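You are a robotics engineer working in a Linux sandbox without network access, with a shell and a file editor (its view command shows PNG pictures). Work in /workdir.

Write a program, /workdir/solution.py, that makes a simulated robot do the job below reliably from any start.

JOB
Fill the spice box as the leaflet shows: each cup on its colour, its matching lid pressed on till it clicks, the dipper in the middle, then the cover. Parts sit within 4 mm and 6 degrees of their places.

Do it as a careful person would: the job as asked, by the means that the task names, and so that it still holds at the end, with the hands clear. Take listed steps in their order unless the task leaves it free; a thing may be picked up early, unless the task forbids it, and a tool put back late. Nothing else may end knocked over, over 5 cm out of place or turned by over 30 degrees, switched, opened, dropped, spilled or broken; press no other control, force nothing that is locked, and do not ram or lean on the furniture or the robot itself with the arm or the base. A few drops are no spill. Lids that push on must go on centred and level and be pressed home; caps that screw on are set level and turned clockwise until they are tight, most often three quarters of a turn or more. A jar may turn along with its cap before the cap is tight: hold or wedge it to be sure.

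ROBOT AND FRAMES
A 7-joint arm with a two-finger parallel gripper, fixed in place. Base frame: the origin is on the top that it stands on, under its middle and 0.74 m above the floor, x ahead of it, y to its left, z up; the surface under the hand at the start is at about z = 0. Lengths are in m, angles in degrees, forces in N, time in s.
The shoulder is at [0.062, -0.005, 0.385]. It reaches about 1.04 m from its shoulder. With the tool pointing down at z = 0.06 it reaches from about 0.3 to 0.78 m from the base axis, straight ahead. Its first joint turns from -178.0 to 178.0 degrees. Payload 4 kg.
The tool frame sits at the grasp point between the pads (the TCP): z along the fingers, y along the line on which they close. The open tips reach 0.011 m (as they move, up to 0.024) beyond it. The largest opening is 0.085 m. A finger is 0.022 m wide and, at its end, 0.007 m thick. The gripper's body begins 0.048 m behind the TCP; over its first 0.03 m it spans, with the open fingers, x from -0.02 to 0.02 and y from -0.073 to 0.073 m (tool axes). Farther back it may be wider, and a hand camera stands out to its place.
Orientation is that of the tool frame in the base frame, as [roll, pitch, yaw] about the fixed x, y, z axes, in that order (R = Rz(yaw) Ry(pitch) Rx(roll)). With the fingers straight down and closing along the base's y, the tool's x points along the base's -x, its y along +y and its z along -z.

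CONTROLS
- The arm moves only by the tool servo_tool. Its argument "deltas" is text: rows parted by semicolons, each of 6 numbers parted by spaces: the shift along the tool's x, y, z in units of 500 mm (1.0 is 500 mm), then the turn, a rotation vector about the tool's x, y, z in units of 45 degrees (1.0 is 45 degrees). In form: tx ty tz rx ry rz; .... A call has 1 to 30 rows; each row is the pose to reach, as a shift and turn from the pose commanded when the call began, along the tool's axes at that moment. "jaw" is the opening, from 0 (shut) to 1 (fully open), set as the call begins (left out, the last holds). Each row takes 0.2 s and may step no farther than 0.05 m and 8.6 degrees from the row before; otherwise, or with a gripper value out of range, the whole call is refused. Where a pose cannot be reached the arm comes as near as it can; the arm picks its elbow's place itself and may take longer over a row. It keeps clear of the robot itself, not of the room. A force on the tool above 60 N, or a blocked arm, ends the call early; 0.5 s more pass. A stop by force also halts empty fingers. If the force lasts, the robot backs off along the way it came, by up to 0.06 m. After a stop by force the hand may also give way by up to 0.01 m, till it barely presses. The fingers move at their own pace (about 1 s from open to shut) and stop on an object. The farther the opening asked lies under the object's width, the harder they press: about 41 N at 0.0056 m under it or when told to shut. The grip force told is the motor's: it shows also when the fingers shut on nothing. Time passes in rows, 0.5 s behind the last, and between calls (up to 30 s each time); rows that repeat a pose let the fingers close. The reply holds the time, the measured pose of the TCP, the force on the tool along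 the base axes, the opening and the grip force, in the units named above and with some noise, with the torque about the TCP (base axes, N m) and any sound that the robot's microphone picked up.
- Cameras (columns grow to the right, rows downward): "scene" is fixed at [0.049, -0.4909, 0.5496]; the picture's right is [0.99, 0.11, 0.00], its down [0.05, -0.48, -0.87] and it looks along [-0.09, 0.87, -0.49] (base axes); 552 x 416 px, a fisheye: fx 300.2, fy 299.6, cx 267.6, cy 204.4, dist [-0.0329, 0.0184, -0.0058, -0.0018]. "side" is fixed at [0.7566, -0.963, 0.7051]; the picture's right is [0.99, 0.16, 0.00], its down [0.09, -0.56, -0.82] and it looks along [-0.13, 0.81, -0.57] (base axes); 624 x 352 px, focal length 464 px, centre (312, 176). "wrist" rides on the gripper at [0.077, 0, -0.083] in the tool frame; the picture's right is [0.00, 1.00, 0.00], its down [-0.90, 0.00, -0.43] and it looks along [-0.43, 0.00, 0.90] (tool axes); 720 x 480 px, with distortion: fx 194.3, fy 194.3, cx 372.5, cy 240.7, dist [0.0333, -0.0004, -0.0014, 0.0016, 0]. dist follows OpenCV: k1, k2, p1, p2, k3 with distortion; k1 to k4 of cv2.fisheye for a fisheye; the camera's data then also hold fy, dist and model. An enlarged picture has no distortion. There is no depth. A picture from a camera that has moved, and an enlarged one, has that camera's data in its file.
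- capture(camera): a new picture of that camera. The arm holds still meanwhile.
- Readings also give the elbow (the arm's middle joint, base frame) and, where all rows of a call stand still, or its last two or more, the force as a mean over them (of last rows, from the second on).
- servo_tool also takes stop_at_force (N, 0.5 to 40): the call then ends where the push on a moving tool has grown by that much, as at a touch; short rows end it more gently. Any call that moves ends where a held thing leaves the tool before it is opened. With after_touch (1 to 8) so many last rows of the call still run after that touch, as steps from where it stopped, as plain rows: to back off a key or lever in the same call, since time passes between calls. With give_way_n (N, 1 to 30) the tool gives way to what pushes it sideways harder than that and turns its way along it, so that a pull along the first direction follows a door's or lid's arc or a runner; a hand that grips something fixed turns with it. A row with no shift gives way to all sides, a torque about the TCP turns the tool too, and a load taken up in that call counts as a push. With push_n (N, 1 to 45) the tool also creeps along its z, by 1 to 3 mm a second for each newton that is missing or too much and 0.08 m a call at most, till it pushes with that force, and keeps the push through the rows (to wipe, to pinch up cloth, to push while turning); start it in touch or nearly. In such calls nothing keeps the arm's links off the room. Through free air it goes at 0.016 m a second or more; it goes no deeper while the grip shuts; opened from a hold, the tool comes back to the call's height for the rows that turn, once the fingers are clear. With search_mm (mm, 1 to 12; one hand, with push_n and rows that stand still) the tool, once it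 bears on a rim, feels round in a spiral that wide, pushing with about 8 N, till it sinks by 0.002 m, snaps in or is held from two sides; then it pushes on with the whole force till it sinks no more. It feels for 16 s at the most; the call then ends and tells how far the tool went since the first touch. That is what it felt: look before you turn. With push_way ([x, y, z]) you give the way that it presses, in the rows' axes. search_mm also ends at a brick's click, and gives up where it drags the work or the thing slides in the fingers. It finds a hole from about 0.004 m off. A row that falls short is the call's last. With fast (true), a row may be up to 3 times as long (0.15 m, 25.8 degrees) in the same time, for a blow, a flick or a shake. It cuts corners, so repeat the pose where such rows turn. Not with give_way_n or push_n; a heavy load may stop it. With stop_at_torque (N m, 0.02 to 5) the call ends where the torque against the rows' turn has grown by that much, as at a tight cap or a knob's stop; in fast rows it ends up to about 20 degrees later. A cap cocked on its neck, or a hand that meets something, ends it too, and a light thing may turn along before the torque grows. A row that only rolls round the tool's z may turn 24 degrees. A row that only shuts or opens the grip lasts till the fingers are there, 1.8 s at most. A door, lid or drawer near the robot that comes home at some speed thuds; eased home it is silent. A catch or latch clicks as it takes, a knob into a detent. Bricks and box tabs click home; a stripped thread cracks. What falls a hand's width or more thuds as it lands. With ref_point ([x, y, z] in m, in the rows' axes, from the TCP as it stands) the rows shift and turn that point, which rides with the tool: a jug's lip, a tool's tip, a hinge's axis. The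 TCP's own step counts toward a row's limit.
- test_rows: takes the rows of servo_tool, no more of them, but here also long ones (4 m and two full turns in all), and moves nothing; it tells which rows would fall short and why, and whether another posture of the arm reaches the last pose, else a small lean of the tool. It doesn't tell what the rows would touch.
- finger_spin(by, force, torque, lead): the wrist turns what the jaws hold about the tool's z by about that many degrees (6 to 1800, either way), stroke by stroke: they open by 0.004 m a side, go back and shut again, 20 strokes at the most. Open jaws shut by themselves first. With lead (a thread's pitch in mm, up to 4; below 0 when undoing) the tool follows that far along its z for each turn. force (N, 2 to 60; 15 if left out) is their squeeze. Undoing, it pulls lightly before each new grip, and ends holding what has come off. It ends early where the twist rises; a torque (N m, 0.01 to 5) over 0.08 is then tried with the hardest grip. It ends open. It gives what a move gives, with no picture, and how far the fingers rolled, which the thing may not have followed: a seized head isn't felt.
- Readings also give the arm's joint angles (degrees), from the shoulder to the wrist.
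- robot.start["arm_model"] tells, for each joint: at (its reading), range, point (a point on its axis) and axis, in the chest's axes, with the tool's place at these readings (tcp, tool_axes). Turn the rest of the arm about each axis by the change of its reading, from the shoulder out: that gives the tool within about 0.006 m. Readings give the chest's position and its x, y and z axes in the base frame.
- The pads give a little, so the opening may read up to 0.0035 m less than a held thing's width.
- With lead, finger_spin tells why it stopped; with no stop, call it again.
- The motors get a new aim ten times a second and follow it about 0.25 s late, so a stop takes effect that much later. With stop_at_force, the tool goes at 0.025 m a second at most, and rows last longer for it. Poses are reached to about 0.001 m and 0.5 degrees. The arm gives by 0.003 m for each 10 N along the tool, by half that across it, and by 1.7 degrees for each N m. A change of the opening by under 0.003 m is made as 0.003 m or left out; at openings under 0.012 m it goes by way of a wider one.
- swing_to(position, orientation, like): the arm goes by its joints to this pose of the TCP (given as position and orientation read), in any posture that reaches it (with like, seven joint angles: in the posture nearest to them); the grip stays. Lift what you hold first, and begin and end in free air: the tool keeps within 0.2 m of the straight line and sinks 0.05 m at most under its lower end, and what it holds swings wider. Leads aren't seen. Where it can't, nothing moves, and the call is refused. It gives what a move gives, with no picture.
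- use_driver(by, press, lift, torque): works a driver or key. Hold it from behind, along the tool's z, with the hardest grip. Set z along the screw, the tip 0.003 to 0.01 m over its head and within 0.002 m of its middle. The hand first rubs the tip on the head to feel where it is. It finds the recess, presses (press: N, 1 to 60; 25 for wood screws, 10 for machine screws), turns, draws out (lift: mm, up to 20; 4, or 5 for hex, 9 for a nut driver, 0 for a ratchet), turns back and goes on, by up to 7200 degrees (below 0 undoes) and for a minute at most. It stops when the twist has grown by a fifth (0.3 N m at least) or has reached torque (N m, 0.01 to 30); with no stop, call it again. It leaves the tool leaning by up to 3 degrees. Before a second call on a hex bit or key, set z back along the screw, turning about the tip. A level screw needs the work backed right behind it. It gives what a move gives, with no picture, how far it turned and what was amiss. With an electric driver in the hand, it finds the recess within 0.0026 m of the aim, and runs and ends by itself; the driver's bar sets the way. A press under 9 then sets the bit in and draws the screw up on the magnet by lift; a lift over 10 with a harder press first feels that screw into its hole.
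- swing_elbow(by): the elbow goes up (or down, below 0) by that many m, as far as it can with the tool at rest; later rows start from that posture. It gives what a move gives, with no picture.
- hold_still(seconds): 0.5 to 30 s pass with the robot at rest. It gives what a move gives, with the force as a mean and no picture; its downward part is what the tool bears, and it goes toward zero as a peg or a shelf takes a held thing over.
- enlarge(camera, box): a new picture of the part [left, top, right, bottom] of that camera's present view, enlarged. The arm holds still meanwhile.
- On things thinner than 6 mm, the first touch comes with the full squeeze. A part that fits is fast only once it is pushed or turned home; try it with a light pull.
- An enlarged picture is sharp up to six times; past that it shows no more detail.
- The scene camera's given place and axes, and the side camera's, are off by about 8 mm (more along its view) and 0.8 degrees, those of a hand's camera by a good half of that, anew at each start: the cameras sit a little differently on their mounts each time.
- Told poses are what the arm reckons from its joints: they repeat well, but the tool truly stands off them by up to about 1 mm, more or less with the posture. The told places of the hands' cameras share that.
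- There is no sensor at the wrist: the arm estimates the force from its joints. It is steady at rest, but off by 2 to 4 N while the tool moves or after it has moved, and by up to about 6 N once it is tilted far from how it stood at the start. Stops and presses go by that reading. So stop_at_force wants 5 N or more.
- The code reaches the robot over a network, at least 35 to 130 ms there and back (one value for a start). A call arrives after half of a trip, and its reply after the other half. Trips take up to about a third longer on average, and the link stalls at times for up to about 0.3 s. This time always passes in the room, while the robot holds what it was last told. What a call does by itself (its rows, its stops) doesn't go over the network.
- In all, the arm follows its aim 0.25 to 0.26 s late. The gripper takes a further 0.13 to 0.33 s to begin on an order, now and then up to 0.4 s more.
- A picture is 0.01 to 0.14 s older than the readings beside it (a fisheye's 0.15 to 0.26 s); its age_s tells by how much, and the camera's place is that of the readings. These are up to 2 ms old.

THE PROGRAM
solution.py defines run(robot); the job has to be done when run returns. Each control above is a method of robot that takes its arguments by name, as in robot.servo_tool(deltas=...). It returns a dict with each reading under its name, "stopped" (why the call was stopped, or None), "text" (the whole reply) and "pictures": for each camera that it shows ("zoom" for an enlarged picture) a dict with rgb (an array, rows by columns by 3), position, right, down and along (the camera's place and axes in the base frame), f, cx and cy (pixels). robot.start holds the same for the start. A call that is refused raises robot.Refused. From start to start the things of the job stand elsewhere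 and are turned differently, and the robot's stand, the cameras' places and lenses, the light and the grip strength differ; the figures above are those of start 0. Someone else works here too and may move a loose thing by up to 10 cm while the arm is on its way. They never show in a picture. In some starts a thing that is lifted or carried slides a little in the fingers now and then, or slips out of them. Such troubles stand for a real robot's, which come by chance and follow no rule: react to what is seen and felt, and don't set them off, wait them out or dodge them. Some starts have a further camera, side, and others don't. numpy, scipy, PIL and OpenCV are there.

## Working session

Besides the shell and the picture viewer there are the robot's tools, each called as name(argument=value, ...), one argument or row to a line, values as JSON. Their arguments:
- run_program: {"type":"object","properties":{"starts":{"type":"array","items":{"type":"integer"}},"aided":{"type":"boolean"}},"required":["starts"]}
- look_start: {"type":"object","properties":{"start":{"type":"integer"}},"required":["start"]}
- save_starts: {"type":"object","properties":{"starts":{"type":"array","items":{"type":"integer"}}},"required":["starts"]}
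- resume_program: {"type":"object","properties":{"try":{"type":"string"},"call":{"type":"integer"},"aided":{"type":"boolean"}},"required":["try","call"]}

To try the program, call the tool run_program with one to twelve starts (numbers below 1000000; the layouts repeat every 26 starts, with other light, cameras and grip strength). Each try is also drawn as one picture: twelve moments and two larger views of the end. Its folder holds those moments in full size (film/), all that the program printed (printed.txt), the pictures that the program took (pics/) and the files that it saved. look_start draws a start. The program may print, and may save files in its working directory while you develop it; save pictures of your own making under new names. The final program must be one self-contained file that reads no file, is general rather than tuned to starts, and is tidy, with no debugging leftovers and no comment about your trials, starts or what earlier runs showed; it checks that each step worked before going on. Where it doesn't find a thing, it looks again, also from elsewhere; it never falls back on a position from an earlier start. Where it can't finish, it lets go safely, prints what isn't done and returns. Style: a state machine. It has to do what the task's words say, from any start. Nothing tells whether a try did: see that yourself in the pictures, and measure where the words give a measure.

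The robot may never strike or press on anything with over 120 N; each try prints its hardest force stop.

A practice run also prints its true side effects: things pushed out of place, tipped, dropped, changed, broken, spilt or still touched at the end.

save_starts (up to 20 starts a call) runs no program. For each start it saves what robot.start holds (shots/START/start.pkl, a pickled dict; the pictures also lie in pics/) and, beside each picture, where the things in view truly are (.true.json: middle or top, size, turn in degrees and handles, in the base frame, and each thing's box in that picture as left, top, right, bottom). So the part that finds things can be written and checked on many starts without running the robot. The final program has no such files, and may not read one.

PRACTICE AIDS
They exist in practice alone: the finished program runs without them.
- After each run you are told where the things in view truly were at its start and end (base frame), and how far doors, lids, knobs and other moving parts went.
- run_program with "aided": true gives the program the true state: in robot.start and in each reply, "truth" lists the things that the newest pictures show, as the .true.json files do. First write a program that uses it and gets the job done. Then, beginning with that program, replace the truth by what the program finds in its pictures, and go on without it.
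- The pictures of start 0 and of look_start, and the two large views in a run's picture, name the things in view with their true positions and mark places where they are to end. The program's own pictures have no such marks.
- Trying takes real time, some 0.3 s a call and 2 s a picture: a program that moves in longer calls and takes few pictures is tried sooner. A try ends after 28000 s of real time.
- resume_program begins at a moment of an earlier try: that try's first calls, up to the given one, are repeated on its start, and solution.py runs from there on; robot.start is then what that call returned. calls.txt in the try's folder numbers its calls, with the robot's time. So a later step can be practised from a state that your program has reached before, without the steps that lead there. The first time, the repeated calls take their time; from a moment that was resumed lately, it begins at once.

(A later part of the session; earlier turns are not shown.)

```bash
cd /workdir && ls runs/038_start1040/ && ls runs/038_start1040/pics | grep png | head -40 | tr '\n' ' '; echo; sed -n 1,420p solution.py
```

```text
calls.txt
film
film.png
pics
printed.txt
solution.py
000_scene.png 000_side.png 000_wrist.png 004_zoom.png 006_zoom.png 009_zoom.png 011_zoom.png 014_zoom.png 016_zoom.png 020_zoom.png 023_zoom.png 025_zoom.png 028_zoom.png 030_zoom.png 034_zoom.png 037_zoom.png 039_zoom.png 042_zoom.png 044_zoom.png 047_zoom.png 049_zoom.png 052_zoom.png 059_zoom.png 060_zoom.png 064_zoom.png 070_zoom.png 073_zoom.png 077_zoom.png 085_zoom.png 086_zoom.png 092_zoom.png 095_zoom.png 102_zoom.png 103_zoom.png 108_zoom.png 112_zoom.png 119_zoom.png 120_zoom.png 125_zoom.png 128_zoom.png 
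"""Fill the spice box: five cups, five lids, the dipper and the cover, in that order.

All that is known of the room comes from the hand camera. Each thing is found by fitting a model
of its edges to enlarged pictures, and is measured anew before it is gripped, while it is held and
after it is let go. A state machine (class Job) takes the steps one by one and checks each.

Lengths are in m and angles in degrees unless said otherwise. A pose is a 4 x 4 matrix. A thing's
own frame has its origin in the middle of its foot and its z along its axis.
"""
import itertools
from contextlib import suppress
from dataclasses import dataclass, replace
from functools import cached_property

import cv2
import numpy as np
from scipy.ndimage import maximum_filter
from scipy.optimize import least_squares, linear_sum_assignment
from scipy.spatial.transform import Rotation

UP = np.array([0.0, 0.0, 1.0])


# ---------------------------------------------------------------------------------------------
# Poses
# ---------------------------------------------------------------------------------------------

def norm(v, keepdims=False):
    return np.sqrt(np.sum(np.square(v), axis=-1, keepdims=keepdims))


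def unit(v):
    return v / np.maximum(norm(v, keepdims=True), 1e-12)


def wrap(angle):
    return (angle + 180.0) % 360.0 - 180.0


def heading(angle):
    """The level unit vector(s) at this bearing."""
    angle = np.radians(angle)
    return np.stack([np.cos(angle), np.sin(angle), np.zeros_like(angle)], axis=-1)


def bearing(v):
    return np.degrees(np.arctan2(v[..., 1], v[..., 0]))


def angle_between(a, b):
    return np.degrees(np.arccos(np.clip(np.sum(unit(a) * unit(b), axis=-1), -1.0, 1.0)))


def frame(origin=(0.0, 0.0, 0.0), axes=np.eye(3)):
    """The pose(s) with this origin and these axes (as columns)."""
    origin = np.asarray(origin, float)
    pose = np.zeros(np.broadcast_shapes(origin.shape[:-1], axes.shape[:-2]) + (4, 4))
    pose[..., :3, :3], pose[..., :3, 3], pose[..., 3, 3] = axes, origin, 1.0
    return pose


def turn(vector):
    """The pose(s) turned by this rotation vector, in degrees."""
    vector = np.array(vector, float)
    axes = Rotation.from_rotvec(vector.reshape(-1, 3), degrees=True).as_matrix()
    return frame(axes=axes.reshape(vector.shape[:-1] + (3, 3)))


def spin(angle):
    return turn(np.multiply.outer(angle, UP))


def pitch(angle):
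    return turn(np.multiply.outer(angle, [0.0, 1.0, 0.0]))


def turn_of(pose):
    """The rotation vector of a pose, in degrees."""
    return Rotation.from_matrix(pose[..., :3, :3]).as_rotvec(degrees=True)


def origin(pose):
    return pose[..., :3, 3]


def axis(pose):
    return pose[..., :3, 2]


def tilt(pose):
    return angle_between(axis(pose), UP)


def inverse(pose):
    return np.linalg.inv(pose)


def shifted(pose, by):
    return frame(origin(pose) + by, pose[..., :3, :3])


def raised(pose, by):
    return shifted(pose, np.multiply.outer(by, UP))


def carry(pose, points):
    """Points given in the frame of the pose(s), in the frame that the pose is given in."""
    return points @ np.swapaxes(pose[..., :3, :3], -1, -2) + origin(pose)[..., None, :]


def swing(start, end):
    """The rotation vector that takes one direction to another by the shortest way."""
    return unit(np.cross(start, end)) * angle_between(start, end)[..., None]


def twinned(pose, like):
    """The pose of a round thing, spun about its axis so as to lie nearest to another."""
    return frame(origin(pose), (turn(swing(axis(like), axis(pose))) @ like)[:3, :3])


def grid(*ranges):
    return np.array(list(itertools.product(*ranges)), float)


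def around(reach, step):
    """Even steps from -reach to reach, zero among them."""
    count = int(round(reach / step))
    return np.arange(-count, count + 1) * step


# ---------------------------------------------------------------------------------------------
# The arm and the hand
# ---------------------------------------------------------------------------------------------

SHOULDER = np.array([0.06, 0.0, 0.385])
UPPER_ARM, FOREARM, HAND_LENGTH = 0.421, 0.314, 0.31
WRIST_SPAN = (0.252, 0.724)       # from the shoulder to the wrist, a little inside the joints' ranges
MAX_TWIST, MAX_BEND, MAX_LEAN = 160.0, 112.0, 58.0
FULL_OPENING = 0.085
GIVE = 0.0003                     # the arm gives by this much for each N along the tool
FINGERS_DOWN = turn([180.0, 0.0, 0.0])


def hand_pose(position, yaw, lean=0.0):
    """The tool with its camera toward yaw and its fingers leaning that way by lean."""
    return shifted(spin(yaw) @ FINGERS_DOWN @ pitch(lean), position)


def wrist_of(tool):
    return origin(tool) - HAND_LENGTH * axis(tool) - SHOULDER


def yaw_and_lean(tool):
    """Split the tool's attitude into a yaw and a lean (a rotation vector in the yawed frame)."""
    lean = swing(-UP, axis(tool))
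    yaw = bearing((turn(-lean) @ tool)[..., :3, 0])
    return yaw, np.einsum('...ij,...j->...i', spin(-yaw)[..., :3, :3], lean)


def twist_of(tool):
    """How far the camera's side of the hand is turned from facing away from the robot."""
    return wrap(yaw_and_lean(tool)[0] - bearing(wrist_of(tool)))


def arm_slack(tool):
    """By how much the arm reaches the pose(s), in m; 1 degree counts as 2 mm. Below 0 it doesn't."""
    wrist = wrist_of(tool)
    span = norm(wrist)
    at_wrist = np.arccos(np.clip((FOREARM ** 2 + span ** 2 - UPPER_ARM ** 2) / (2 * FOREARM * span), -1, 1))
    slope = np.arcsin(wrist[..., 2] / span) - at_wrist
    forearm = heading(bearing(wrist)) * np.cos(slope)[..., None] + np.multiply.outer(np.sin(slope), UP)
    return np.minimum.reduce([span - WRIST_SPAN[0], WRIST_SPAN[1] - span,
                              0.002 * (MAX_BEND - angle_between(forearm, axis(tool)))])


def fingertip(opening):
    """How far the tips reach beyond the TCP: they swing on links as the jaws close."""
    return np.sqrt(0.0572 ** 2 - (opening / 2 - 0.005) ** 2) - 0.0325


def hand_blocks(opening):
    """The fingers and the palm as convex blocks in the tool frame: (half width, outline in y, z)."""
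    pad, tip = opening / 2, fingertip(opening)
    finger = [(0.011, [(pad, tip), (pad + 0.007, tip), (pad + 0.007, tip - 0.038), (pad, tip - 0.038)]),
              (0.008, [(pad + 0.007, tip - 0.008), (pad + 0.012, tip - 0.018), (pad + 0.016, tip - 0.04),
                       (pad + 0.007, tip - 0.04)]),
              (0.0195, [(pad + 0.002, tip - 0.046), (pad + 0.016, tip - 0.043), (pad + 0.03, tip - 0.054),
                        (0.052 + pad / 2, -0.062), (0.04, -0.1), (0.006, -0.07)])]
    blocks = [(half, np.array(outline) * [side, 1]) for half, outline in finger for side in (-1, 1)]
    return blocks + [(0.03, np.array([(-0.035, -0.06), (0.035, -0.06), (0.035, -0.07), (-0.035, -0.07)]))]


def hand_points(opening):
    """Points on the skin of the hand, its cameras and the wrist, in the tool frame."""
    points = []
    for half, outline in hand_blocks(opening):
        for a, b in zip(outline, np.roll(outline, -1, axis=0)):
            edge = np.linspace(a, b, 1 + int(norm(b - a) / 0.012), endpoint=False)
            points += [(x, y, z) for y, z in edge for x in (-half, 0.0, half)]
    points += list(grid([0.055, 0.08, 0.105], [-0.03, 0.0, 0.03], [-0.07, -0.12]))
    points += list(grid([0.085], [-0.05, 0.0, 0.05], [-0.15, -0.2]))
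    points += [0.048 * heading(a) - z * UP for a in range(0, 360, 45) for z in (0.1, 0.16, 0.23, 0.31)]
    return np.array(points)


class Trouble(Exception):
    """A step did not work."""


class Arm:
    """Moves the tool through poses in the base frame and keeps the latest readings."""

    STEP, TURN, ROWS = 0.045, 8.0, 20

    def __init__(self, robot):
        self.robot, self.reply, self.heard = robot, robot.start, ''
        self.aim, self.fell_short = self.pose, False

    @property
    def pose(self):
        axes = Rotation.from_euler('xyz', self.reply['orientation'], degrees=True).as_matrix()
        return frame(self.reply['position'], axes)

    @property
    def opening(self):
        return self.reply['opening']

    @property
    def joints(self):
        return self.reply['joint angles']

    @property
    def cramped(self):
        """Whether the joints have run into their ends, or are apt to because the wrist has flipped over."""
        joints = self.joints
        return self.fell_short or abs(joints[4]) + 0.4 * abs(joints[2]) * (joints[5] < 0) > 110

    @property
    def twist(self):
        """The twist of the hand; near half a turn, the wrist joints tell which way round it got there."""
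        twist, joints = twist_of(self.aim), self.joints
        if abs(twist) > 135 and twist * (joints[6] + joints[4] * np.cos(np.radians(joints[5]))) < 0:
            twist -= np.sign(twist) * 360
        return twist

    def _send(self, poses, **options):
        steps = inverse(self.aim) @ np.array(poses)
        rows = np.hstack([origin(steps) / 0.5, turn_of(steps) / 45.0])
        deltas = '; '.join(' '.join(f'{value:.6f}' for value in row) for row in rows)
        self.reply = self.robot.servo_tool(deltas=deltas, **options)
        self.heard += ' '.join(line for line in self.reply['text'].splitlines() if line.startswith('heard'))
        self.aim = self.pose if self.reply['stopped'] else poses[-1]
        return not self.reply['stopped']

    def follow(self, path, step=STEP, opening=None, **options):
        """Go through these poses on straight lines, a step a row. False if the move was stopped."""
        poses, last = [], self.aim
        for goal in path:
            way = inverse(last) @ goal
            count = int(max(norm(origin(way)) / step, norm(turn_of(way)) / self.TURN)) + 1
            poses += [last @ shifted(turn(part * turn_of(way)), part * origin(way))
                      for part in np.arange(1, count + 1) / count]
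            last = goal
        poses.append(last)
        if opening is not None:
            options['jaw'] = float(min(opening / FULL_OPENING, 1.0))
        calls = np.array_split(np.array(poses), (len(poses) - 1) // self.ROWS + 1)
        return all(self._send(rows, **options) for rows in calls)

    def go(self, *path, step=STEP, opening=None):
        """Move through free air, and make up for a small miss."""
        for way in (path, path[-1:]):
            if not self.follow(way, step, opening):
                raise Trouble(f'the arm was stopped on its way ({self.reply["stopped"]})')
            miss = inverse(self.aim) @ self.pose
            size = max(norm(origin(miss)) / 0.002, norm(turn_of(miss)) / 1.5)
            if size < 1:
                self.aim = self.aim @ shifted(turn(turn_of(miss) / 3), origin(miss) / 3)
                return
            self.aim = self.pose
            if size > 5:
                break
        if size > 2:
            self.fell_short = True
            raise Trouble('the arm fell short of its goal')

    def raise_elbow(self):
        self.reply = self.robot.swing_elbow(by=0.4)

    def tools_at(self, postures):
        """The tool's poses with the joints at these angles."""
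        model, links = self.robot.start['arm_model'], frame(self.reply['chest position'])
        changes = np.vstack([self.joints, postures]) - model['at']
        for change, point, way in zip(changes.T, np.array(model['point']), model['axis']):
            links = links @ frame(point) @ turn(np.outer(change, way)) @ frame(-point)
        return links[1:] @ inverse(links[0]) @ self.pose

    def ways_to_plain(self):
        """Series of postures, in small steps, that lead to the plain one; the most direct first.

        On the others the shoulder lifts, or the arm folds before the wrist turns, or it swings aside as well.
        """
        for aside, fold, lift in grid((0, 40, -40, 80, -80), (0.0, 0.5, 1.0), (0, 10, 20, 40)):
            plain = np.array([np.clip(bearing(wrist_of(self.pose)) + aside, -150, 150), 10, 0, 105, 0, 45, 0])
            between = self.joints + fold * (plain - self.joints) * (np.arange(7) < 4)
            between[1] -= lift * (1 - fold)
            yield np.vstack([np.linspace(a, b, 2 + int(np.abs(b - a).max() / 12))[1:]
                             for a, b in ((self.joints, between), (between, plain))])

    def take(self, postures):
        """Go by the joints through these postures, leaving out any that the arm refuses."""
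        for joints, tool in zip(postures, self.tools_at(postures)):
            orientation = Rotation.from_matrix(tool[:3, :3]).as_euler('xyz', degrees=True).tolist()
            with suppress(self.robot.Refused):
                self.reply = self.robot.swing_to(position=origin(tool).tolist(), orientation=orientation,
                                                 like=joints.tolist())
                self.aim, self.fell_short = self.pose, False
                if self.reply['stopped']:
                    raise Trouble(f'the arm was stopped on its way ({self.reply["stopped"]})')

    def feel(self, goal, force, step=0.002):
        """Move slowly toward the goal. True if the push grew by that force on the way."""
        return not self.follow([goal], step, stop_at_force=force)

    def feel_round(self, force, reach):
        """Bear down with that force, and feel round in a spiral for a way to sink."""
        self._send([self.aim] * 2, push_n=force, search_mm=1000 * reach, push_way=list(-self.aim[2, :3]))
        self.aim = self.pose

    def grips(self, width):
        """Whether the jaws rest on something of this width."""
        return max(width - 0.004, 0.001) < self.opening < width + 0.0025

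    def jaws(self, opening):
        """Drive the fingers to this opening and wait till they rest."""
        self._send([self.aim], jaw=float(np.clip(opening / FULL_OPENING, 0.0, 1.0)))


# ---------------------------------------------------------------------------------------------
# The hand camera
# ---------------------------------------------------------------------------------------------

def sample(image, pixels):
    """The image's values at these pixels (an array of any shape, by 2); 0 outside it."""
    flat = np.ascontiguousarray(pixels, np.float32).reshape(-1, 2)
    padded = np.vstack([flat, np.zeros((1024 - len(flat) % 1024, 2), np.float32)]).reshape(-1, 1024, 2)
    values = cv2.remap(image, padded, None, cv2.INTER_LINEAR, borderMode=cv2.BORDER_CONSTANT)
    return values.reshape((-1,) + image.shape[2:])[:len(flat)].reshape(pixels.shape[:-1] + image.shape[2:])


class Shot:
    """An enlarged picture, which has no distortion, and where it was taken from."""

    def __init__(self, eye, picture, tool, opening, covers=()):
        self.eye, self.picture, self.tool, self.opening, self.covers = eye, picture, tool, opening, list(covers)
        self.rgb, self.f, self.centre = picture['rgb'], picture['f'], np.array([picture['cx'], picture['cy']])
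        self.novelty, self._fields, self._line_fields = np.ones(self.rgb.shape[:2], np.float32), {}, {}

    def without(self, things):
        """The same picture, but for where these things cover it."""
        bodies = [carry(thing.pose, body) for thing in things for body in thing.shape.bodies]
        return Shot(self.eye, self.picture, self.tool, self.opening, self.covers + bodies)

    def besides(self, things):
        """The same picture, but for the edges that these things account for."""
        shot, known = self.without([]), np.zeros_like(self.edges)
        for thing in things:
            pixels, normals, shows = (part[0] for part in thing.shape.project(thing.pose[None], self))
            apart = norm(pixels - np.roll(pixels, 1, 0), keepdims=True)
            dash = 0.6 * np.minimum(apart, np.roll(apart, -1, 0)) * normals[:, ::-1] * [1, -1]
            for index in np.flatnonzero((shows > 0.1) & (norm(pixels) < 1500) & (norm(dash) < 100)):
                (x, y), ends = normals[index].tolist(), np.rint(pixels[index] + [dash[index], -dash[index]])
                cv2.line(known, *ends.astype(int).tolist(), (x * x - y * y, 2 * x * y),
                         1 + int(0.004 * self.scale(thing.middle)))
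        shot.novelty = np.clip(1.7 - 2 * np.sum(known * unit(self.edges), -1), 0.0, 1.0)
        return shot

    @property
    def pose(self):
        return self.tool @ self.eye.mount

    def pixels(self, points, pose=None):
        pose = self.pose if pose is None else pose
        seen = (points - origin(pose)) @ pose[:3, :3]
        return seen[..., :2] / np.maximum(seen[..., 2:], 1e-3) * self.f + self.centre

    def rays(self, pixels):
        flat = (np.asarray(pixels, float) - self.centre) / self.f
        return unit(np.concatenate([flat, np.ones_like(flat[..., :1])], axis=-1) @ self.pose[:3, :3].T)

    def scale(self, point):
        """Pixels a metre at this point."""
        return self.f / max((point - origin(self.pose)) @ axis(self.pose), 0.02)

    def frames(self, points):
        pixels = self.pixels(points)
        return np.all((pixels >= 0) & (pixels < self.rgb.shape[1::-1]), axis=-1)

    def shows(self, points):
        return self.frames(points) & (sample(self.clear, self.pixels(points)) > 0.99)

    @cached_property
    def clear(self):
        """1 where the picture is not covered by the hand or by other things."""
        mask = np.ones(self.rgb.shape[:2], np.uint8)
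        blocks = hand_blocks(self.opening) + [(0.022, grid([-0.2, 0.2], [-0.04, -0.08]))]
        hand = [carry(self.tool, np.array([(x, y, z) for y, z in outline for x in (-half, half)]))
                for half, outline in blocks]
        for body in hand + self.covers:
            ahead = body[(body - origin(self.pose)) @ axis(self.pose) > 0.005]
            if len(ahead) > 0.5 * len(body):
                cv2.fillConvexPoly(mask, cv2.convexHull(self.pixels(ahead).astype(np.int32)), 0)
        margin = int(self.f * (0.008 if self.eye.calibrated else 0.045))
        mask = cv2.erode(mask, np.ones((2 * margin + 1,) * 2, np.uint8))
        mask[:3], mask[-3:], mask[:, :3], mask[:, -3:] = 0, 0, 0, 0
        return mask.astype(np.float32)

    @cached_property
    def smooth(self):
        """The picture with its grain smoothed and its shadows brightened."""
```

```bash
cd /workdir && mkdir -p v && python3 -c "
from PIL import Image, ImageDraw
names=['047','049','052','059','060','064','070','073','077']
W,H=533,400
m=Image.new('RGB',(W*3,H*3))
for i,n in enumerate(names):
    im=Image.open(f'runs/038_start1040/pics/{n}_zoom.png').convert('RGB'); im.thumbnail((W,H))
    ImageDraw.Draw(im).text((4,4),n,fill=(255,255,0))
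    m.paste(im,((i%3)*W,(i//3)*H))
m.save('v/m1040.png')
"; sed -n 1380,1993p solution.py
```

```text
        return []
    scores = np.array([trace(shape, shifted(way, hubs), [shot], blur) for way in ways])
    sights, leads = unit(hubs - origin(shot.pose)), []
    for sight in peaks(sights, scores.max(0), 1.4 * shape.radius, 12):
        near = np.flatnonzero(norm(sights - sight) < 1.4 * shape.radius)
        way, hub = np.unravel_index(np.argsort(-scores[:, near], axis=None)[:60], (len(ways), len(near)))
        pose = home_in(thing, shifted(ways[way], hubs[near[hub]]), [shot])
        leads.append((merit(thing, pose, shot), pose))
    return [pose for worth, pose in sorted(leads, key=lambda lead: -lead[0]) if worth > LIKELY]


def confirm(room, thing, lead, shots):
    """The thing's pose if a second picture bears out the lead from the first, and it can rest there; else None."""
    shape = thing.shape
    leans = grid([0], [0], [0], around(15, 15), around(15, 15), [0] if shape.round else around(30, 30))
    depths = np.outer(around(0.04, 0.002), unit(shape.middle(lead) - origin(shots[0].pose)))
    pose = home_in(thing, shifted(nudged(shape, lead, leans)[:, None], depths).reshape(-1, 4, 4), shots)
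    plain = examine(shape, shape.middle(pose), shots, room.levels_at(origin(pose), shape), pose)[0]
    close = room.unhidden(thing, shape.middle(pose), shots[-1])
    worth, pose = max(((merit(thing, one, close), one) for one in (right_way_up(thing, plain, shots), pose)),
                      key=lambda found: found[0] + 0.05 * (tilt(found[1]) < 0.1))
    body = carry(pose, shape.bodies[0])
    fits = body[:, 2].min() > -0.005 and room.fixed_gap(body.mean(0)[None])[0] > -0.005
    return pose if fits and worth > CERTAIN and room.gap(carry(pose, shape.skin)).min() < 0.01 else None
# ---------------------------------------------------------------------------------------------
# Grasps
# ---------------------------------------------------------------------------------------------

STAND_OFF = 0.07                  # the hand comes to a thing, and leaves it, along this much of its z
WIDE, LOOSE = 0.018, 0.011        # the jaws open by this much more than a thing's width to take it, to leave it
SNUG = 0.006                      # and to take it in a tight spot, where the fingers may brush its neighbours
LEAST_OPENING = 0.0125            # the jaws go to a narrower one by way of a wider one


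@dataclass(eq=False)
class Grasp:
    tool: np.ndarray              # the tool's pose in the thing's frame
    width: float
    cost: float
    play: float                   # WIDE or SNUG

    @property
    def opening(self):
        return max(self.width + self.play, LEAST_OPENING)

    def moved(self, change):
        return replace(self, tool=change @ self.tool)


def grasps(spot, width, yaws, leans, lowest=None, depth=0.005, cost=0.0, play=WIDE):
    """Grasps with the tips this deep beyond the spot, or else with no corner of them under the lowest height."""
    found = []
    for yaw, lean in grid(yaws, leans):
        sine, cosine = np.sin(np.radians(abs(lean))), np.cos(np.radians(lean))
        depth = depth if lowest is None else (spot[2] - lowest - 0.011 * sine) / cosine
        found.append(Grasp(hand_pose(spot, yaw, lean) @ frame((depth - fingertip(width)) * UP), width, cost, play))
    return found


ALL_ROUND = np.arange(0, 360, 15)
GRASPS = {
    CUP: grasps([0.0, 0.0, 0.03], 0.05, ALL_ROUND, around(54, 6), lowest=0.017)
    + grasps([0.0, 0.0, 0.021], 0.05, ALL_ROUND, 180 + around(120, 6), cost=1.0)
    + [grasp.moved(shifted(pitch(90.0), 0.021 * UP))            # end to end, as it lies
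       for grasp in grasps(np.zeros(3), 0.042, (90, 270), around(42, 6), depth=-0.01, cost=3.0)],
    LID: grasps([0.0, 0.0, 0.021], 0.016, ALL_ROUND, around(42, 6), lowest=0.0122)
    + grasps([0.0, 0.0, 0.005], 0.055, ALL_ROUND, 180 + around(96, 6), cost=3.0)
    + [grasp.moved(shifted(pitch(90.0), 0.0045 * UP))           # by its faces, as it stands on edge
       for grasp in grasps(np.zeros(3), 0.009, (90, 270), around(30, 10), depth=-0.018, cost=4.0)]
    + [grasp.moved(spin(side)) for side in np.arange(0, 360, 6)                # by its skirt, from below
       for grasp in grasps([0.0, 0.026, 0.001], 0.0035, (0, 180), [180], cost=5.0, play=SNUG)],
    COVER: grasps([0.0, 0.0, 0.092], 0.026, ALL_ROUND, around(54, 6), lowest=0.078),
    DIPPER: grasps([HANDLE_OFFSET, 0.0, 0.053], 0.002, (90, 270), around(36, 6), lowest=0.042)
    + grasps([HANDLE_OFFSET, 0.0, 0.053], 0.008, (0, 180), around(36, 6), lowest=0.042, cost=3.0)
    + grasps([0.0, 0.0, 0.016], 0.028, ALL_ROUND, around(180, 6), cost=1.0)
    + grasps([HANDLE_OFFSET, 0.0, 0.056], 0.002, (90, 270), around(48, 6), cost=1.0, play=SNUG)
    + grasps([HANDLE_OFFSET, 0.0, 0.056], 0.008, (0, 180), around(48, 6), cost=4.0, play=SNUG),
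}


def backed(tools, by=STAND_OFF):
    return tools @ frame(-by * UP)


def handling_cost(room, thing, tools, grasp, lifted):
    """What it costs to have the hand at these poses, to come and go along its z, and to lift from there."""
    cost = np.maximum.reduce([strain(tools), strain(backed(tools)), strain(raised(tools, lifted))])
    within = np.flatnonzero(np.isfinite(cost))
    near, points = tools[within], hand_points(grasp.opening)
    both, brush = np.vstack([points, hand_points(grasp.width)]), 0.002 * (grasp.play == SNUG)
    fingers, body = both[both[:, 2] > -0.065], points[points[:, 2] <= -0.065]
    tight = np.minimum(room.clearance(near, fingers, thing), room.clearance(near, body, thing) / 7)
    above = np.minimum(*(room.clearance(poses, points, thing) for poses in (raised(near, 0.008), backed(near, 0.04))))
    cost[within] += crowding(above + 2 * brush, 0.003) + crowding(5 * (tight + brush), 0.006)
    return cost


def landing(room, thing, grasp, goals, start):
    """The easiest of the goals for the thing in this grasp, and its cost."""
    tools = goals @ grasp.tool
    lifted = max(room.carrying_height(thing) - goals[0, 2, 3], 0.02)
    cost = handling_cost(room, thing, tools, replace(grasp, play=LOOSE), lifted) + travel(start, tools)
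    return goals[np.argmin(cost)], cost.min()


def choose_grasp(room, thing, goals, start, shunned, play):
    """The best grasp that takes the thing from where it is to one of the goals; None if there is none."""
    level = spin(bearing(thing.pose[2, :3]) if tilt(thing.pose) > UPRIGHT else 0.0)     # puts the pads side by side
    options = [replace(grasp.moved(level) if grasp.width > 0.008 else grasp, play=play)
               for grasp in GRASPS[thing.shape] if play <= grasp.play]
    picks = thing.pose @ np.array([grasp.tool for grasp in options])
    widths, costs = np.array([(grasp.width, grasp.cost) for grasp in options]).T
    lifted = room.carrying_height(thing) - thing.pose[2, 3]
    for width, grasp in {grasp.width: grasp for grasp in options}.items():
        costs[widths == width] += handling_cost(room, thing, picks[widths == width], grasp, lifted)
    costs += travel(start, picks)
    for tool in shunned:
        costs += 4 * np.exp(-(norm(turn_of(inverse(tool) @ picks)) / 25.0) ** 2)
    best, least = None, np.inf
    for index in np.argsort(costs):
        if costs[index] >= least:
            break
        total = costs[index] + landing(room, thing, options[index], goals, picks[index])[1]
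        if total < least:
            best, least = options[index], total
    return best


def free_spots(room, thing, reaches):
    """Places on the board with room all round, about this far from the shoulder."""
    half = BOARD_HALF - np.clip(thing.shape.solids[0][0] + 0.01, 0.05, 0.1)
    places = carry(room.board.pose, grid(around(half[0], 0.02), around(half[1], 0.01), [BOARD_TOP]))
    gap = np.min([norm((places - origin(other.pose))[:, :2]) - other.shape.solids[0][0]
                  for other in room.known(but=thing)], axis=0)
    gap = np.minimum(gap, room.fixed_gap(places + 0.1 * UP)) - thing.shape.solids[0][0]
    cost = np.abs(norm((places - SHOULDER)[:, :2]) - np.array(reaches)[:, None]) / 0.05 + 8 * np.exp(-gap / 0.05)
    return places[np.argmin(cost, axis=1)]


def destinations(room, thing):
    """Sets of goals for the thing, the best first: its place, and then stopovers for a new grasp."""
    def stopovers(pose, reaches, turns):
        places = free_spots(room, thing, reaches)
        return shifted(spin(np.add.outer(bearing(places - SHOULDER), turns)) @ pose, places[:, None]).reshape(-1, 4, 4)

    def leaning(lean):              # with its foot along x, and resting on the level
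        pose = pitch(tilt(thing.pose) - lean) @ spin(-bearing(-axis(thing.pose))) @ shifted(thing.pose, -thing.middle)
        return raised(pose, -carry(pose, thing.shape.skin)[:, 2].min())

    rolls = spin(ALL_ROUND if thing.shape.round else np.zeros(1))
    yield room.place_of(thing) @ rolls
    if thing.shape is DIPPER:       # standing so, its handle can be taken from either side
        yield stopovers(frame(), [0.45], np.append(around(30, 15), 180 + around(30, 15)))
    yield stopovers(frame(), [0.34, 0.42, 0.5], ALL_ROUND)
    if tilt(thing.pose) > 35:       # a lid settles flat by itself from a lean; all else lies best with its foot outward
        ways = [(48, 0.5, ALL_ROUND[::2]), (90, 0.56, around(30, 15)), (90, 0.5, ALL_ROUND[::2]),
                (tilt(thing.pose), 0.45, ALL_ROUND[::2])]
        for lean, reach, turns in ways if thing.shape is LID else ways[1:]:
            yield (stopovers(leaning(lean), [reach], turns)[:, None] @ rolls).reshape(-1, 4, 4)


def plan_grasp(room, thing, start, shunned):
    """The grasp for the first of the thing's destinations that has one; None if none has."""
    found = (choose_grasp(room, thing, goals, start, shunned, play)
             for play in (WIDE, SNUG) for goals in destinations(room, thing))
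    return next((grasp for grasp in found if grasp is not None), None)


def plan_landing(room, thing, grasp, start, aside=False):
    """The goal for the thing in this grasp, and whether that is only a stopover."""
    for rank, goals in enumerate(destinations(room, thing)):
        goal, cost = landing(room, thing, grasp, goals, start)
        if np.isfinite(cost) and (rank or not aside):
            return goal, rank > 0
    raise Trouble('there is no way to set it down')


# ---------------------------------------------------------------------------------------------
# The job
# ---------------------------------------------------------------------------------------------

WHOLE_VIEW = (0, 0, 720, 480)
RINGS = ((0.36, 15, (80, 27, -27, -80)), (0.43, 35, (55, 18, -18, -55)), (0.38, 25, (70, 35, 0, -35, -70)))
TILES = (((-0.11, -0.1), (-0.13, 0.09), (-0.39, 0.09), (-0.38, -0.08)), ((-0.25, 0.0), (0.05, 0.1), (0.06, -0.14)),
         ((-0.25, -0.2), (-0.55, 0.0), (0.33, 0.1), (0.33, -0.12)))
TABLE = patch([0.35, 0.0], 0.85, 0.008, BOARD_TOP)
TABLE = TABLE[(norm(TABLE) > 0.2) & (norm(TABLE) < 1.0) & (TABLE[:, 0] > -0.15)]
SEARCH_STEP = 0.18                # between the spots at which a lost thing is sought
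ASLANT = 0.5 * heading(ALL_ROUND) - UP      # seen along these ways, a thing stands out from what is under it
TOUCH = 8.0                       # N
PRESSES = ((18.0, 0.001), (30.0, 0.0015), (40.0, 0.002), (40.0, 0.003))     # N, and m a row
SQUEEZE = 0.007                   # the jaws are told to shut this far under a thing's width
ENTRY = 0.016                     # above its place, a thing is lowered slowly from here on
MAX_TRIES = 12                    # for each thing; a stopover counts as one


class Job:
    """The state machine. Each state does one step, checks it and gives the next state."""

    def __init__(self, robot):
        self.robot, self.arm, self.room = robot, Arm(robot), Room()
        self.eye = Eye(self.arm)
        self.thing = self.room.box          # what the present step is about
        self.grasp = self.goal = None
        self.holding = self.stopover = False
        self.in_doubt = False               # whether the box and what is in it are due to be inspected
        self.overviews, self.rings = [], []
        self.views = []                     # close pictures of the thing
        self.searches = []                  # the points that were looked at, each with the pose it was seen from
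        self.shunned = []                   # poses in which a grip failed

    def run(self):
        state = self.survey
        while state is not None:
            try:
                state = state()
            except (Trouble, self.robot.Refused) as trouble:
                print(f'{self.thing.name}: {trouble}')
                self.thing.tries += 1
                state = self.recover if self.thing.tries < MAX_TRIES else self.give_up
        undone = [thing.name for thing in self.room.parts if not thing.placed]
        print(f'Not done: {", ".join(undone)}.' if undone else 'The spice box is filled and covered.')

    # Moving

    def bulk(self, opening=None):
        """Points on the hand and on what it holds, in the tool frame; and the held thing, if any."""
        points = hand_points(max(self.arm.opening, opening or 0.0))
        if not self.holding:
            return points, None
        return np.vstack([points, carry(inverse(self.grasp.tool), self.thing.shape.skin)]), self.thing

    def move(self, goal, *onward, opening=None):
        """Go to the goal by a clear way, and straight on through further poses."""
        way = route(self.room, self.arm.aim, self.arm.twist, goal, *self.bulk(opening))
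        self.arm.go(*way, *onward, opening=opening)

    def straighten(self):
        """Bring the arm back to its plain posture if it is cramped or the elbow has sunk aside."""
        arm = self.arm
        if arm.cramped:
            ways = list(arm.ways_to_plain())
            gaps = [min(*self.room.clearance(arm.tools_at(way), *self.bulk()), 0.03) for way in ways]
            if max(gaps) > 0.02:
                arm.take(ways[np.argmax(gaps)])
        if abs(arm.joints[2]) > 40:
            arm.raise_elbow()

    def held_pose(self):
        return self.arm.pose @ inverse(self.grasp.tool)

    def shortfall(self):
        return self.held_pose()[2, 3] - self.goal[2, 3]

    def lift(self):
        """Take the held thing straight up till it passes over the others."""
        lowest = carry(self.held_pose(), self.thing.shape.skin)[:, 2].min()
        self.arm.go(raised(self.arm.aim, max(self.room.carrying_height(self.thing) - lowest, 0.0)), step=0.02)
        self.straighten()

    def hover(self):
        """The tool's pose with the held thing over its goal, as high as it is carried."""
        return raised(self.goal, max(self.room.carrying_height(self.thing) - self.goal[2, 3], 0.02)) @ self.grasp.tool

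    def let_go(self):
        self.arm.jaws(self.grasp.width + LOOSE)
        self.holding, self.arm.aim = False, self.arm.pose
        try:
            self.arm.go(backed(self.arm.aim), step=0.02)
        except Trouble:                     # the way it came is open in any case
            self.arm.go(raised(self.arm.aim, STAND_OFF), step=0.02)
< truncated lines 272-314 >
....array(bearings):
                self.move(hand_pose(reach * heading(side) + [SHOULDER[0], 0.0, 0.35], side, lean), opening=FULL_OPENING)
                self.overviews.append(self.eye.enlarge(WHOLE_VIEW))

    def study_box(self, shots, distance):
        """Add three pictures of the box from unlike sides, and calibrate the camera on all of them."""
        box = self.room.box
        shots += [self.new_view(box.middle, 0.135, distance) for _ in range(3)]
        box.pose = calibrate(self.eye, box.pose, shots)

    def measure_box(self, shot):
        """See where the box is, if that is about where it was."""
        room = self.room
        shot = shot.without(room.known(but=room.box))
        pose, share = polish(BOX, seeds_round(BOX, room.box.pose, 0.006, 0.001, around(3, 1)), [shot], SLIDES_AND_SPINS)
        if share > SURE:
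            room.move_box(pose)
        return share > SURE

    def measure_cup(self, cup, shot):
        pose, share = polish(CUP, seeds_round(CUP, cup.pose, 0.004, 0.001), [shot], SLIDES)
        found = share > SURE and has_its_colour(cup, pose, shot)
        if found:
            cup.pose = pose
        return found

    def measure_held(self):
        """See how the thing sits in the fingers. False if it isn't there."""
        self.thing.pose = self.held_pose()
        shot = self.look_at_thing()
        pose, share = find_held(self.thing.shape, self.grasp, shot)
        if share > SURE:
            self.thing.pose, self.grasp = pose, replace(self.grasp, tool=inverse(pose) @ shot.tool)
        return share > SURE

    def measure_thing(self, shots):
        room, thing = self.room, self.thing
        shots = [room.unhidden(thing, thing.middle, shot) for shot in shots]
        pose = recognise(thing, shots, room.levels_at(thing.middle, thing.shape))
        if pose is None:
            thing.lose()
            raise Trouble('it is not where it was')
        thing.pose = pose

    # The states

    def survey(self):
        """Find the box, calibrate the camera on it, and find what stands round it."""
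        room, shots = self.room, []
        self.overviews, self.rings = [], list(RINGS)
        room.box.pose = self.scan('box', lambda views: find_box(TABLE, views))
        self.study_box(shots, 0.42)
        beside = TABLE[norm(TABLE - origin(room.box.pose)) > 0.2]
        room.cover.pose = self.scan('cover', lambda views: find_cover(beside, views))
        room.board.pose = self.scan('board', lambda views: find_board(room.box, room.cover, views))
        room.leaflet.pose = self.scan('leaflet', lambda views: find_leaflet(room.board.pose, views))
        self.study_box(shots, 0.24)
        room.box.pose = turned_by_colours(room, room.box.pose, [shot.without([]) for shot in shots[3:]])
        self.overviews = []
        return self.list_parts

    def list_parts(self):
        """Find the loose cups, lids and the dipper, looking farther afield for what is missing."""
        room, shots = self.room, []
        places = carry(room.board.pose, grid(around(0.66, 0.004), around(0.3, 0.004), [0.0]))
        for tiles in TILES:
            wanted = [thing for thing in room.parts if thing.pose is None]
            if wanted:
                shots += [self.new_view(room.on_board(*tile), 0.19, 0.38) for tile in tiles]
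                take_stock(room, wanted, places, shots)
        return self.choose_part

    def choose_part(self):
        """Go on with a missing part, else the first one not in its place; one that keeps failing waits its turn."""
        room = self.room
        undone = [thing for thing in room.parts if not thing.placed]
        if not undone:
            return self.finish
        due = [thing for thing in undone if thing.pose is None or thing.shape is undone[0].shape]
        self.thing, self.views = min(due, key=lambda thing: (thing.tries // 3, thing.pose is not None)), []
        if self.thing.tries >= MAX_TRIES:
            return self.give_up
        if self.thing.pose is None:
            return self.seek
        if self.in_doubt and not any(thing.pose is None or room.is_over_box(thing) for thing in undone):
            return self.inspect
        return self.approach

    def inspect(self):
        """Measure the box, and see that all that was put in it is still in its place."""
        room = self.room
        shot = self.new_view(room.box.middle, 0.125, 0.22)
        if not self.measure_box(shot):
            return self.seek_box
        for part in [lid if lid.placed else cup for cup, lid in zip(room.cups, room.lids)] + [room.dipper]:
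            if part.placed:
                pose = recognise(part, [shot], room.levels_at(part.middle, part.shape))
                part.pose = part.pose if pose is None else pose
                part.placed = pose is not None and room.in_place(part)
        self.in_doubt = False
        return self.choose_part

    def approach(self):
        """Choose a grasp, stand off from it and make sure of the part's pose and colour."""
        room, thing = self.room, self.thing
        if room.in_place(thing):
            self.views = [self.side_view()]
            return self.check
        self.grasp = plan_grasp(room, thing, self.arm.aim, self.shunned)
        stand_offs = [backed(thing.pose @ self.grasp.tool)] if self.grasp else []
        there = any(norm(origin(way)) < 0.03 and norm(turn_of(way)) < 20
                    for way in (inverse(self.arm.aim) @ pose for pose in stand_offs))
        plain = self.grasp and thing.shape.round and room.stands_flat(thing) and not thing.tries
        to_take = (1 if plain else 2) - len(self.views)
        if to_take < 0 and not self.grasp:
            raise Trouble('there is no way to grip it')
        if to_take < 0 or (to_take == 0 and there):
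            return self.grip
        if to_take == 2 or not self.grasp or (there and self.views):
            self.views.append(self.side_view(stand_offs + [shot.tool for shot in self.views[-1:]]))
        else:
            self.straighten()
            self.move(stand_offs[0], opening=self.grasp.opening)
            self.views.append(self.look_at_thing())
        self.measure_thing(self.views[-2:])
        return self.approach

    def grip(self):
        """Go down round the part, ready to stop at a touch, and shut the jaws on it."""
        tool = self.thing.pose @ self.grasp.tool
        self.shunned.append(tool)
        self.move(backed(tool), backed(tool, 0.052), backed(tool, 0.035), opening=self.grasp.opening)
        if self.arm.feel(tool, TOUCH, step=0.004) and norm(origin(self.arm.pose) - origin(tool)) > 0.002:
            raise Trouble('the fingers touched something')
        self.arm.jaws(self.grasp.width - SQUEEZE)
        if not self.arm.grips(self.grasp.width):
            raise Trouble('the jaws did not shut on it as they should')
        self.holding, self.shunned, self.thing.clicked = True, [], False
        return self.carry_over

    def carry_over(self):
        """Take the part to over its place, or to a stopover if this grasp won't do there."""
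        if self.thing is self.room.cover and self.in_doubt:
            return self.put_aside
        self.lift()
        self.goal, self.stopover = plan_landing(self.room, self.thing, self.grasp, self.arm.aim)
        hover = self.hover()
        aside = shifted(hover, -0.03 * heading(yaw_and_lean(hover)[0]))     # from here the cup shows beside its lid
        self.move(aside if self.thing.shape is LID and np.isfinite(strain(aside)) else hover)
        return self.align

    def align(self):
        """Measure the place and then the part in the fingers, and bring the one over the other."""
        room, thing = self.room, self.thing
        thing.pose = self.held_pose()
        if not self.stopover and thing is not room.cover:
            target = room.cups[thing.colour] if thing.shape is LID else room.box
            shot = self.eye.look(target.middle, target.shape.radius + 0.01)
            if not (self.measure_box(shot) if target is room.box else self.measure_cup(target, shot.without([thing]))):
                return self.seek_box
        if not self.measure_held():
            raise Trouble('it is not to be seen in the fingers')
        self.goal, stopover = plan_landing(room, thing, self.grasp, self.arm.aim)
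        if stopover != self.stopover:
            return self.carry_over
        hover, entry = self.hover(), raised(self.goal, ENTRY) @ self.grasp.tool
        self.move(hover, *np.linspace(hover, entry, 5) if thing is not room.cover else [])
        return self.set_down

    def set_down(self):
        """Lower the part till it bears, and tell from the height whether it went in."""
        tool = self.goal @ self.grasp.tool
        self.arm.heard = ''
        self.in_doubt |= self.thing.shape in (DIPPER, COVER) and not self.stopover
        touched = self.thing is self.room.cover and self.arm.feel(raised(tool, ENTRY), TOUCH, step=0.004)
        if not (touched or self.arm.feel(raised(tool, -0.012), TOUCH) or self.stopover):
            raise Trouble('it met nothing to stand on')
        to_press = self.thing.shape is LID and not self.stopover
        allowed = 0.0055 if to_press else 0.0035
        if self.shortfall() > allowed:      # it may have slid down in the fingers
            self.measure_held()
        if allowed < self.shortfall() < ENTRY - 0.001:
            self.arm.feel_round(10.0, 0.003)
        if self.shortfall() > allowed:
            raise Trouble(f'it bears {1000 * self.shortfall():.0f} mm too high')
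        return self.press if to_press else self.release

    def press(self):
        """Press the lid straight down, harder each time, till it clicks."""
        for force, step in PRESSES:
            start = self.arm.aim
            if not self.arm.feel(raised(start, -0.012 - force * GIVE), force, step):
                self.arm.follow([start])
            if 'snap' in self.arm.heard or 'click' in self.arm.heard:
                self.thing.clicked = True
                return self.release
        raise Trouble('it does not click')

    def release(self):
        self.thing.pose = self.goal
        self.let_go()
        if self.stopover:
            self.thing.tries += 1
            return self.choose_part
        self.views, tumbled = [], self.thing.shape is CUP and self.thing.lost_at is not None
        self.views = [self.side_view() if tumbled or self.thing.shape is DIPPER else self.look_at_thing()]
        return self.check

    def check(self):
        """See that the part is in its place. If it seems not to be, the box may have shifted under it."""
        room, thing = self.room, self.thing
        self.measure_thing(self.views)
        if not room.in_place(thing) and thing is not room.cover:
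            if not self.measure_box(self.new_view(room.box.middle, 0.125, 0.22)):
                return self.seek_box
        if not room.in_place(thing):
            raise Trouble('it does not sit as it should')
        thing.placed = True
        return self.choose_part

    def recover(self):
        """After any trouble: get clear, and go on from what the hand turns out to hold."""
        if self.thing is self.room.box:
            return self.survey
        if self.holding and self.thing.clicked:
            return self.release
        if self.holding and self.arm.grips(self.grasp.width):
            self.lift()
            return self.carry_over if self.measure_held() and self.thing.tries % 4 else self.put_aside
        if self.holding:
            self.holding, self.in_doubt, self.thing.pose = False, True, self.held_pose()
            self.thing.lose()
        if self.grasp and self.room.clearance(self.arm.pose, hand_points(self.arm.opening)) < 0.02:
            self.let_go()
        return self.choose_part

    def put_aside(self):
        """Set the part down at a free spot, however it sits in the fingers, to begin anew with it."""
        self.lift()
        self.goal, _ = plan_landing(self.room, self.thing, self.grasp, self.arm.aim, aside=True)
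        self.move(self.hover())
        self.lower_and_let_go()
        return self.choose_part

    def seek(self):
        """Look for the part round where it went missing, and then ever farther from there."""
        room, thing = self.room, self.thing
        known, radius = room.known() + [room.board, room.leaflet], thing.shape.radius
        last = room.on_board(*TILES[1][0]) if thing.lost_at is None else thing.lost_at
        spots = np.vstack([[*last[:2], 0.03], room.box.middle, patch(last, 0.9, SEARCH_STEP, 0.03)])
        spots = spots[(room.fixed_gap(spots) > 0.0) & (norm(spots) < 1.0) & (spots[:, 0] > -0.15)]
        for middle in spots[np.argsort(norm(spots - last))][:9 + 4 * thing.tries]:
            with suppress(Trouble):
                wide = self.new_view(middle, 0.14 + radius, 0.35, ASLANT).without([room.leaflet]).besides(known)
                for lead in rummage(room, thing, middle, wide)[:3]:
                    close = self.view(thing.shape.middle(lead), 0.03 + radius, 0.2 + radius, [wide.tool], ASLANT)
                    thing.pose = confirm(room, thing, lead, [wide, close.besides(known)])
                    if thing.pose is not None:
                        return self.choose_part
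        thing.tries += 2
        raise Trouble('it is not to be seen')

    def seek_box(self):
        """Find the box anew, with all that is in it."""
        room = self.room
        room.box.tries += 1
        if room.box.tries > MAX_TRIES:
            return self.give_up
        if self.holding:
            self.move(max((raised(self.arm.aim, by) for by in (0.0, 0.04, 0.08, 0.12)),
                          key=lambda tool: tool[2, 3] * np.isfinite(strain(tool))))
            self.thing.pose = self.held_pose()
            shot = self.eye.look(room.box.middle, 0.23).without([self.thing])
        else:
            shot = self.new_view(room.box.middle, 0.23, 0.35)
        pose, share = find_filled_box(room, shot)
        before, self.in_doubt = room.box.middle, True
        if share > SURE:
            room.move_box(turned_by_colours(room, pose, [shot]))
        if self.holding:
            return self.carry_over if norm(room.box.middle - before) > 0.004 else self.put_aside
        if share < SURE:
            raise Trouble('the box is not to be seen')
        return self.choose_part

    def finish(self):
        """Take the hand well clear."""
        with suppress(self.robot.Refused):
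            self.arm.follow([raised(self.arm.aim, 0.08)], opening=FULL_OPENING)

    def give_up(self):
        """Set down what the hand holds, at a free spot if it gets there, and take the hand clear."""
        for way_out in (self.release if self.thing.clicked else self.put_aside, self.lower_and_let_go):
            if self.holding:
                with suppress(Trouble, self.robot.Refused):
                    way_out()
        return self.finish


def run(robot):
    Job(robot).run()
```

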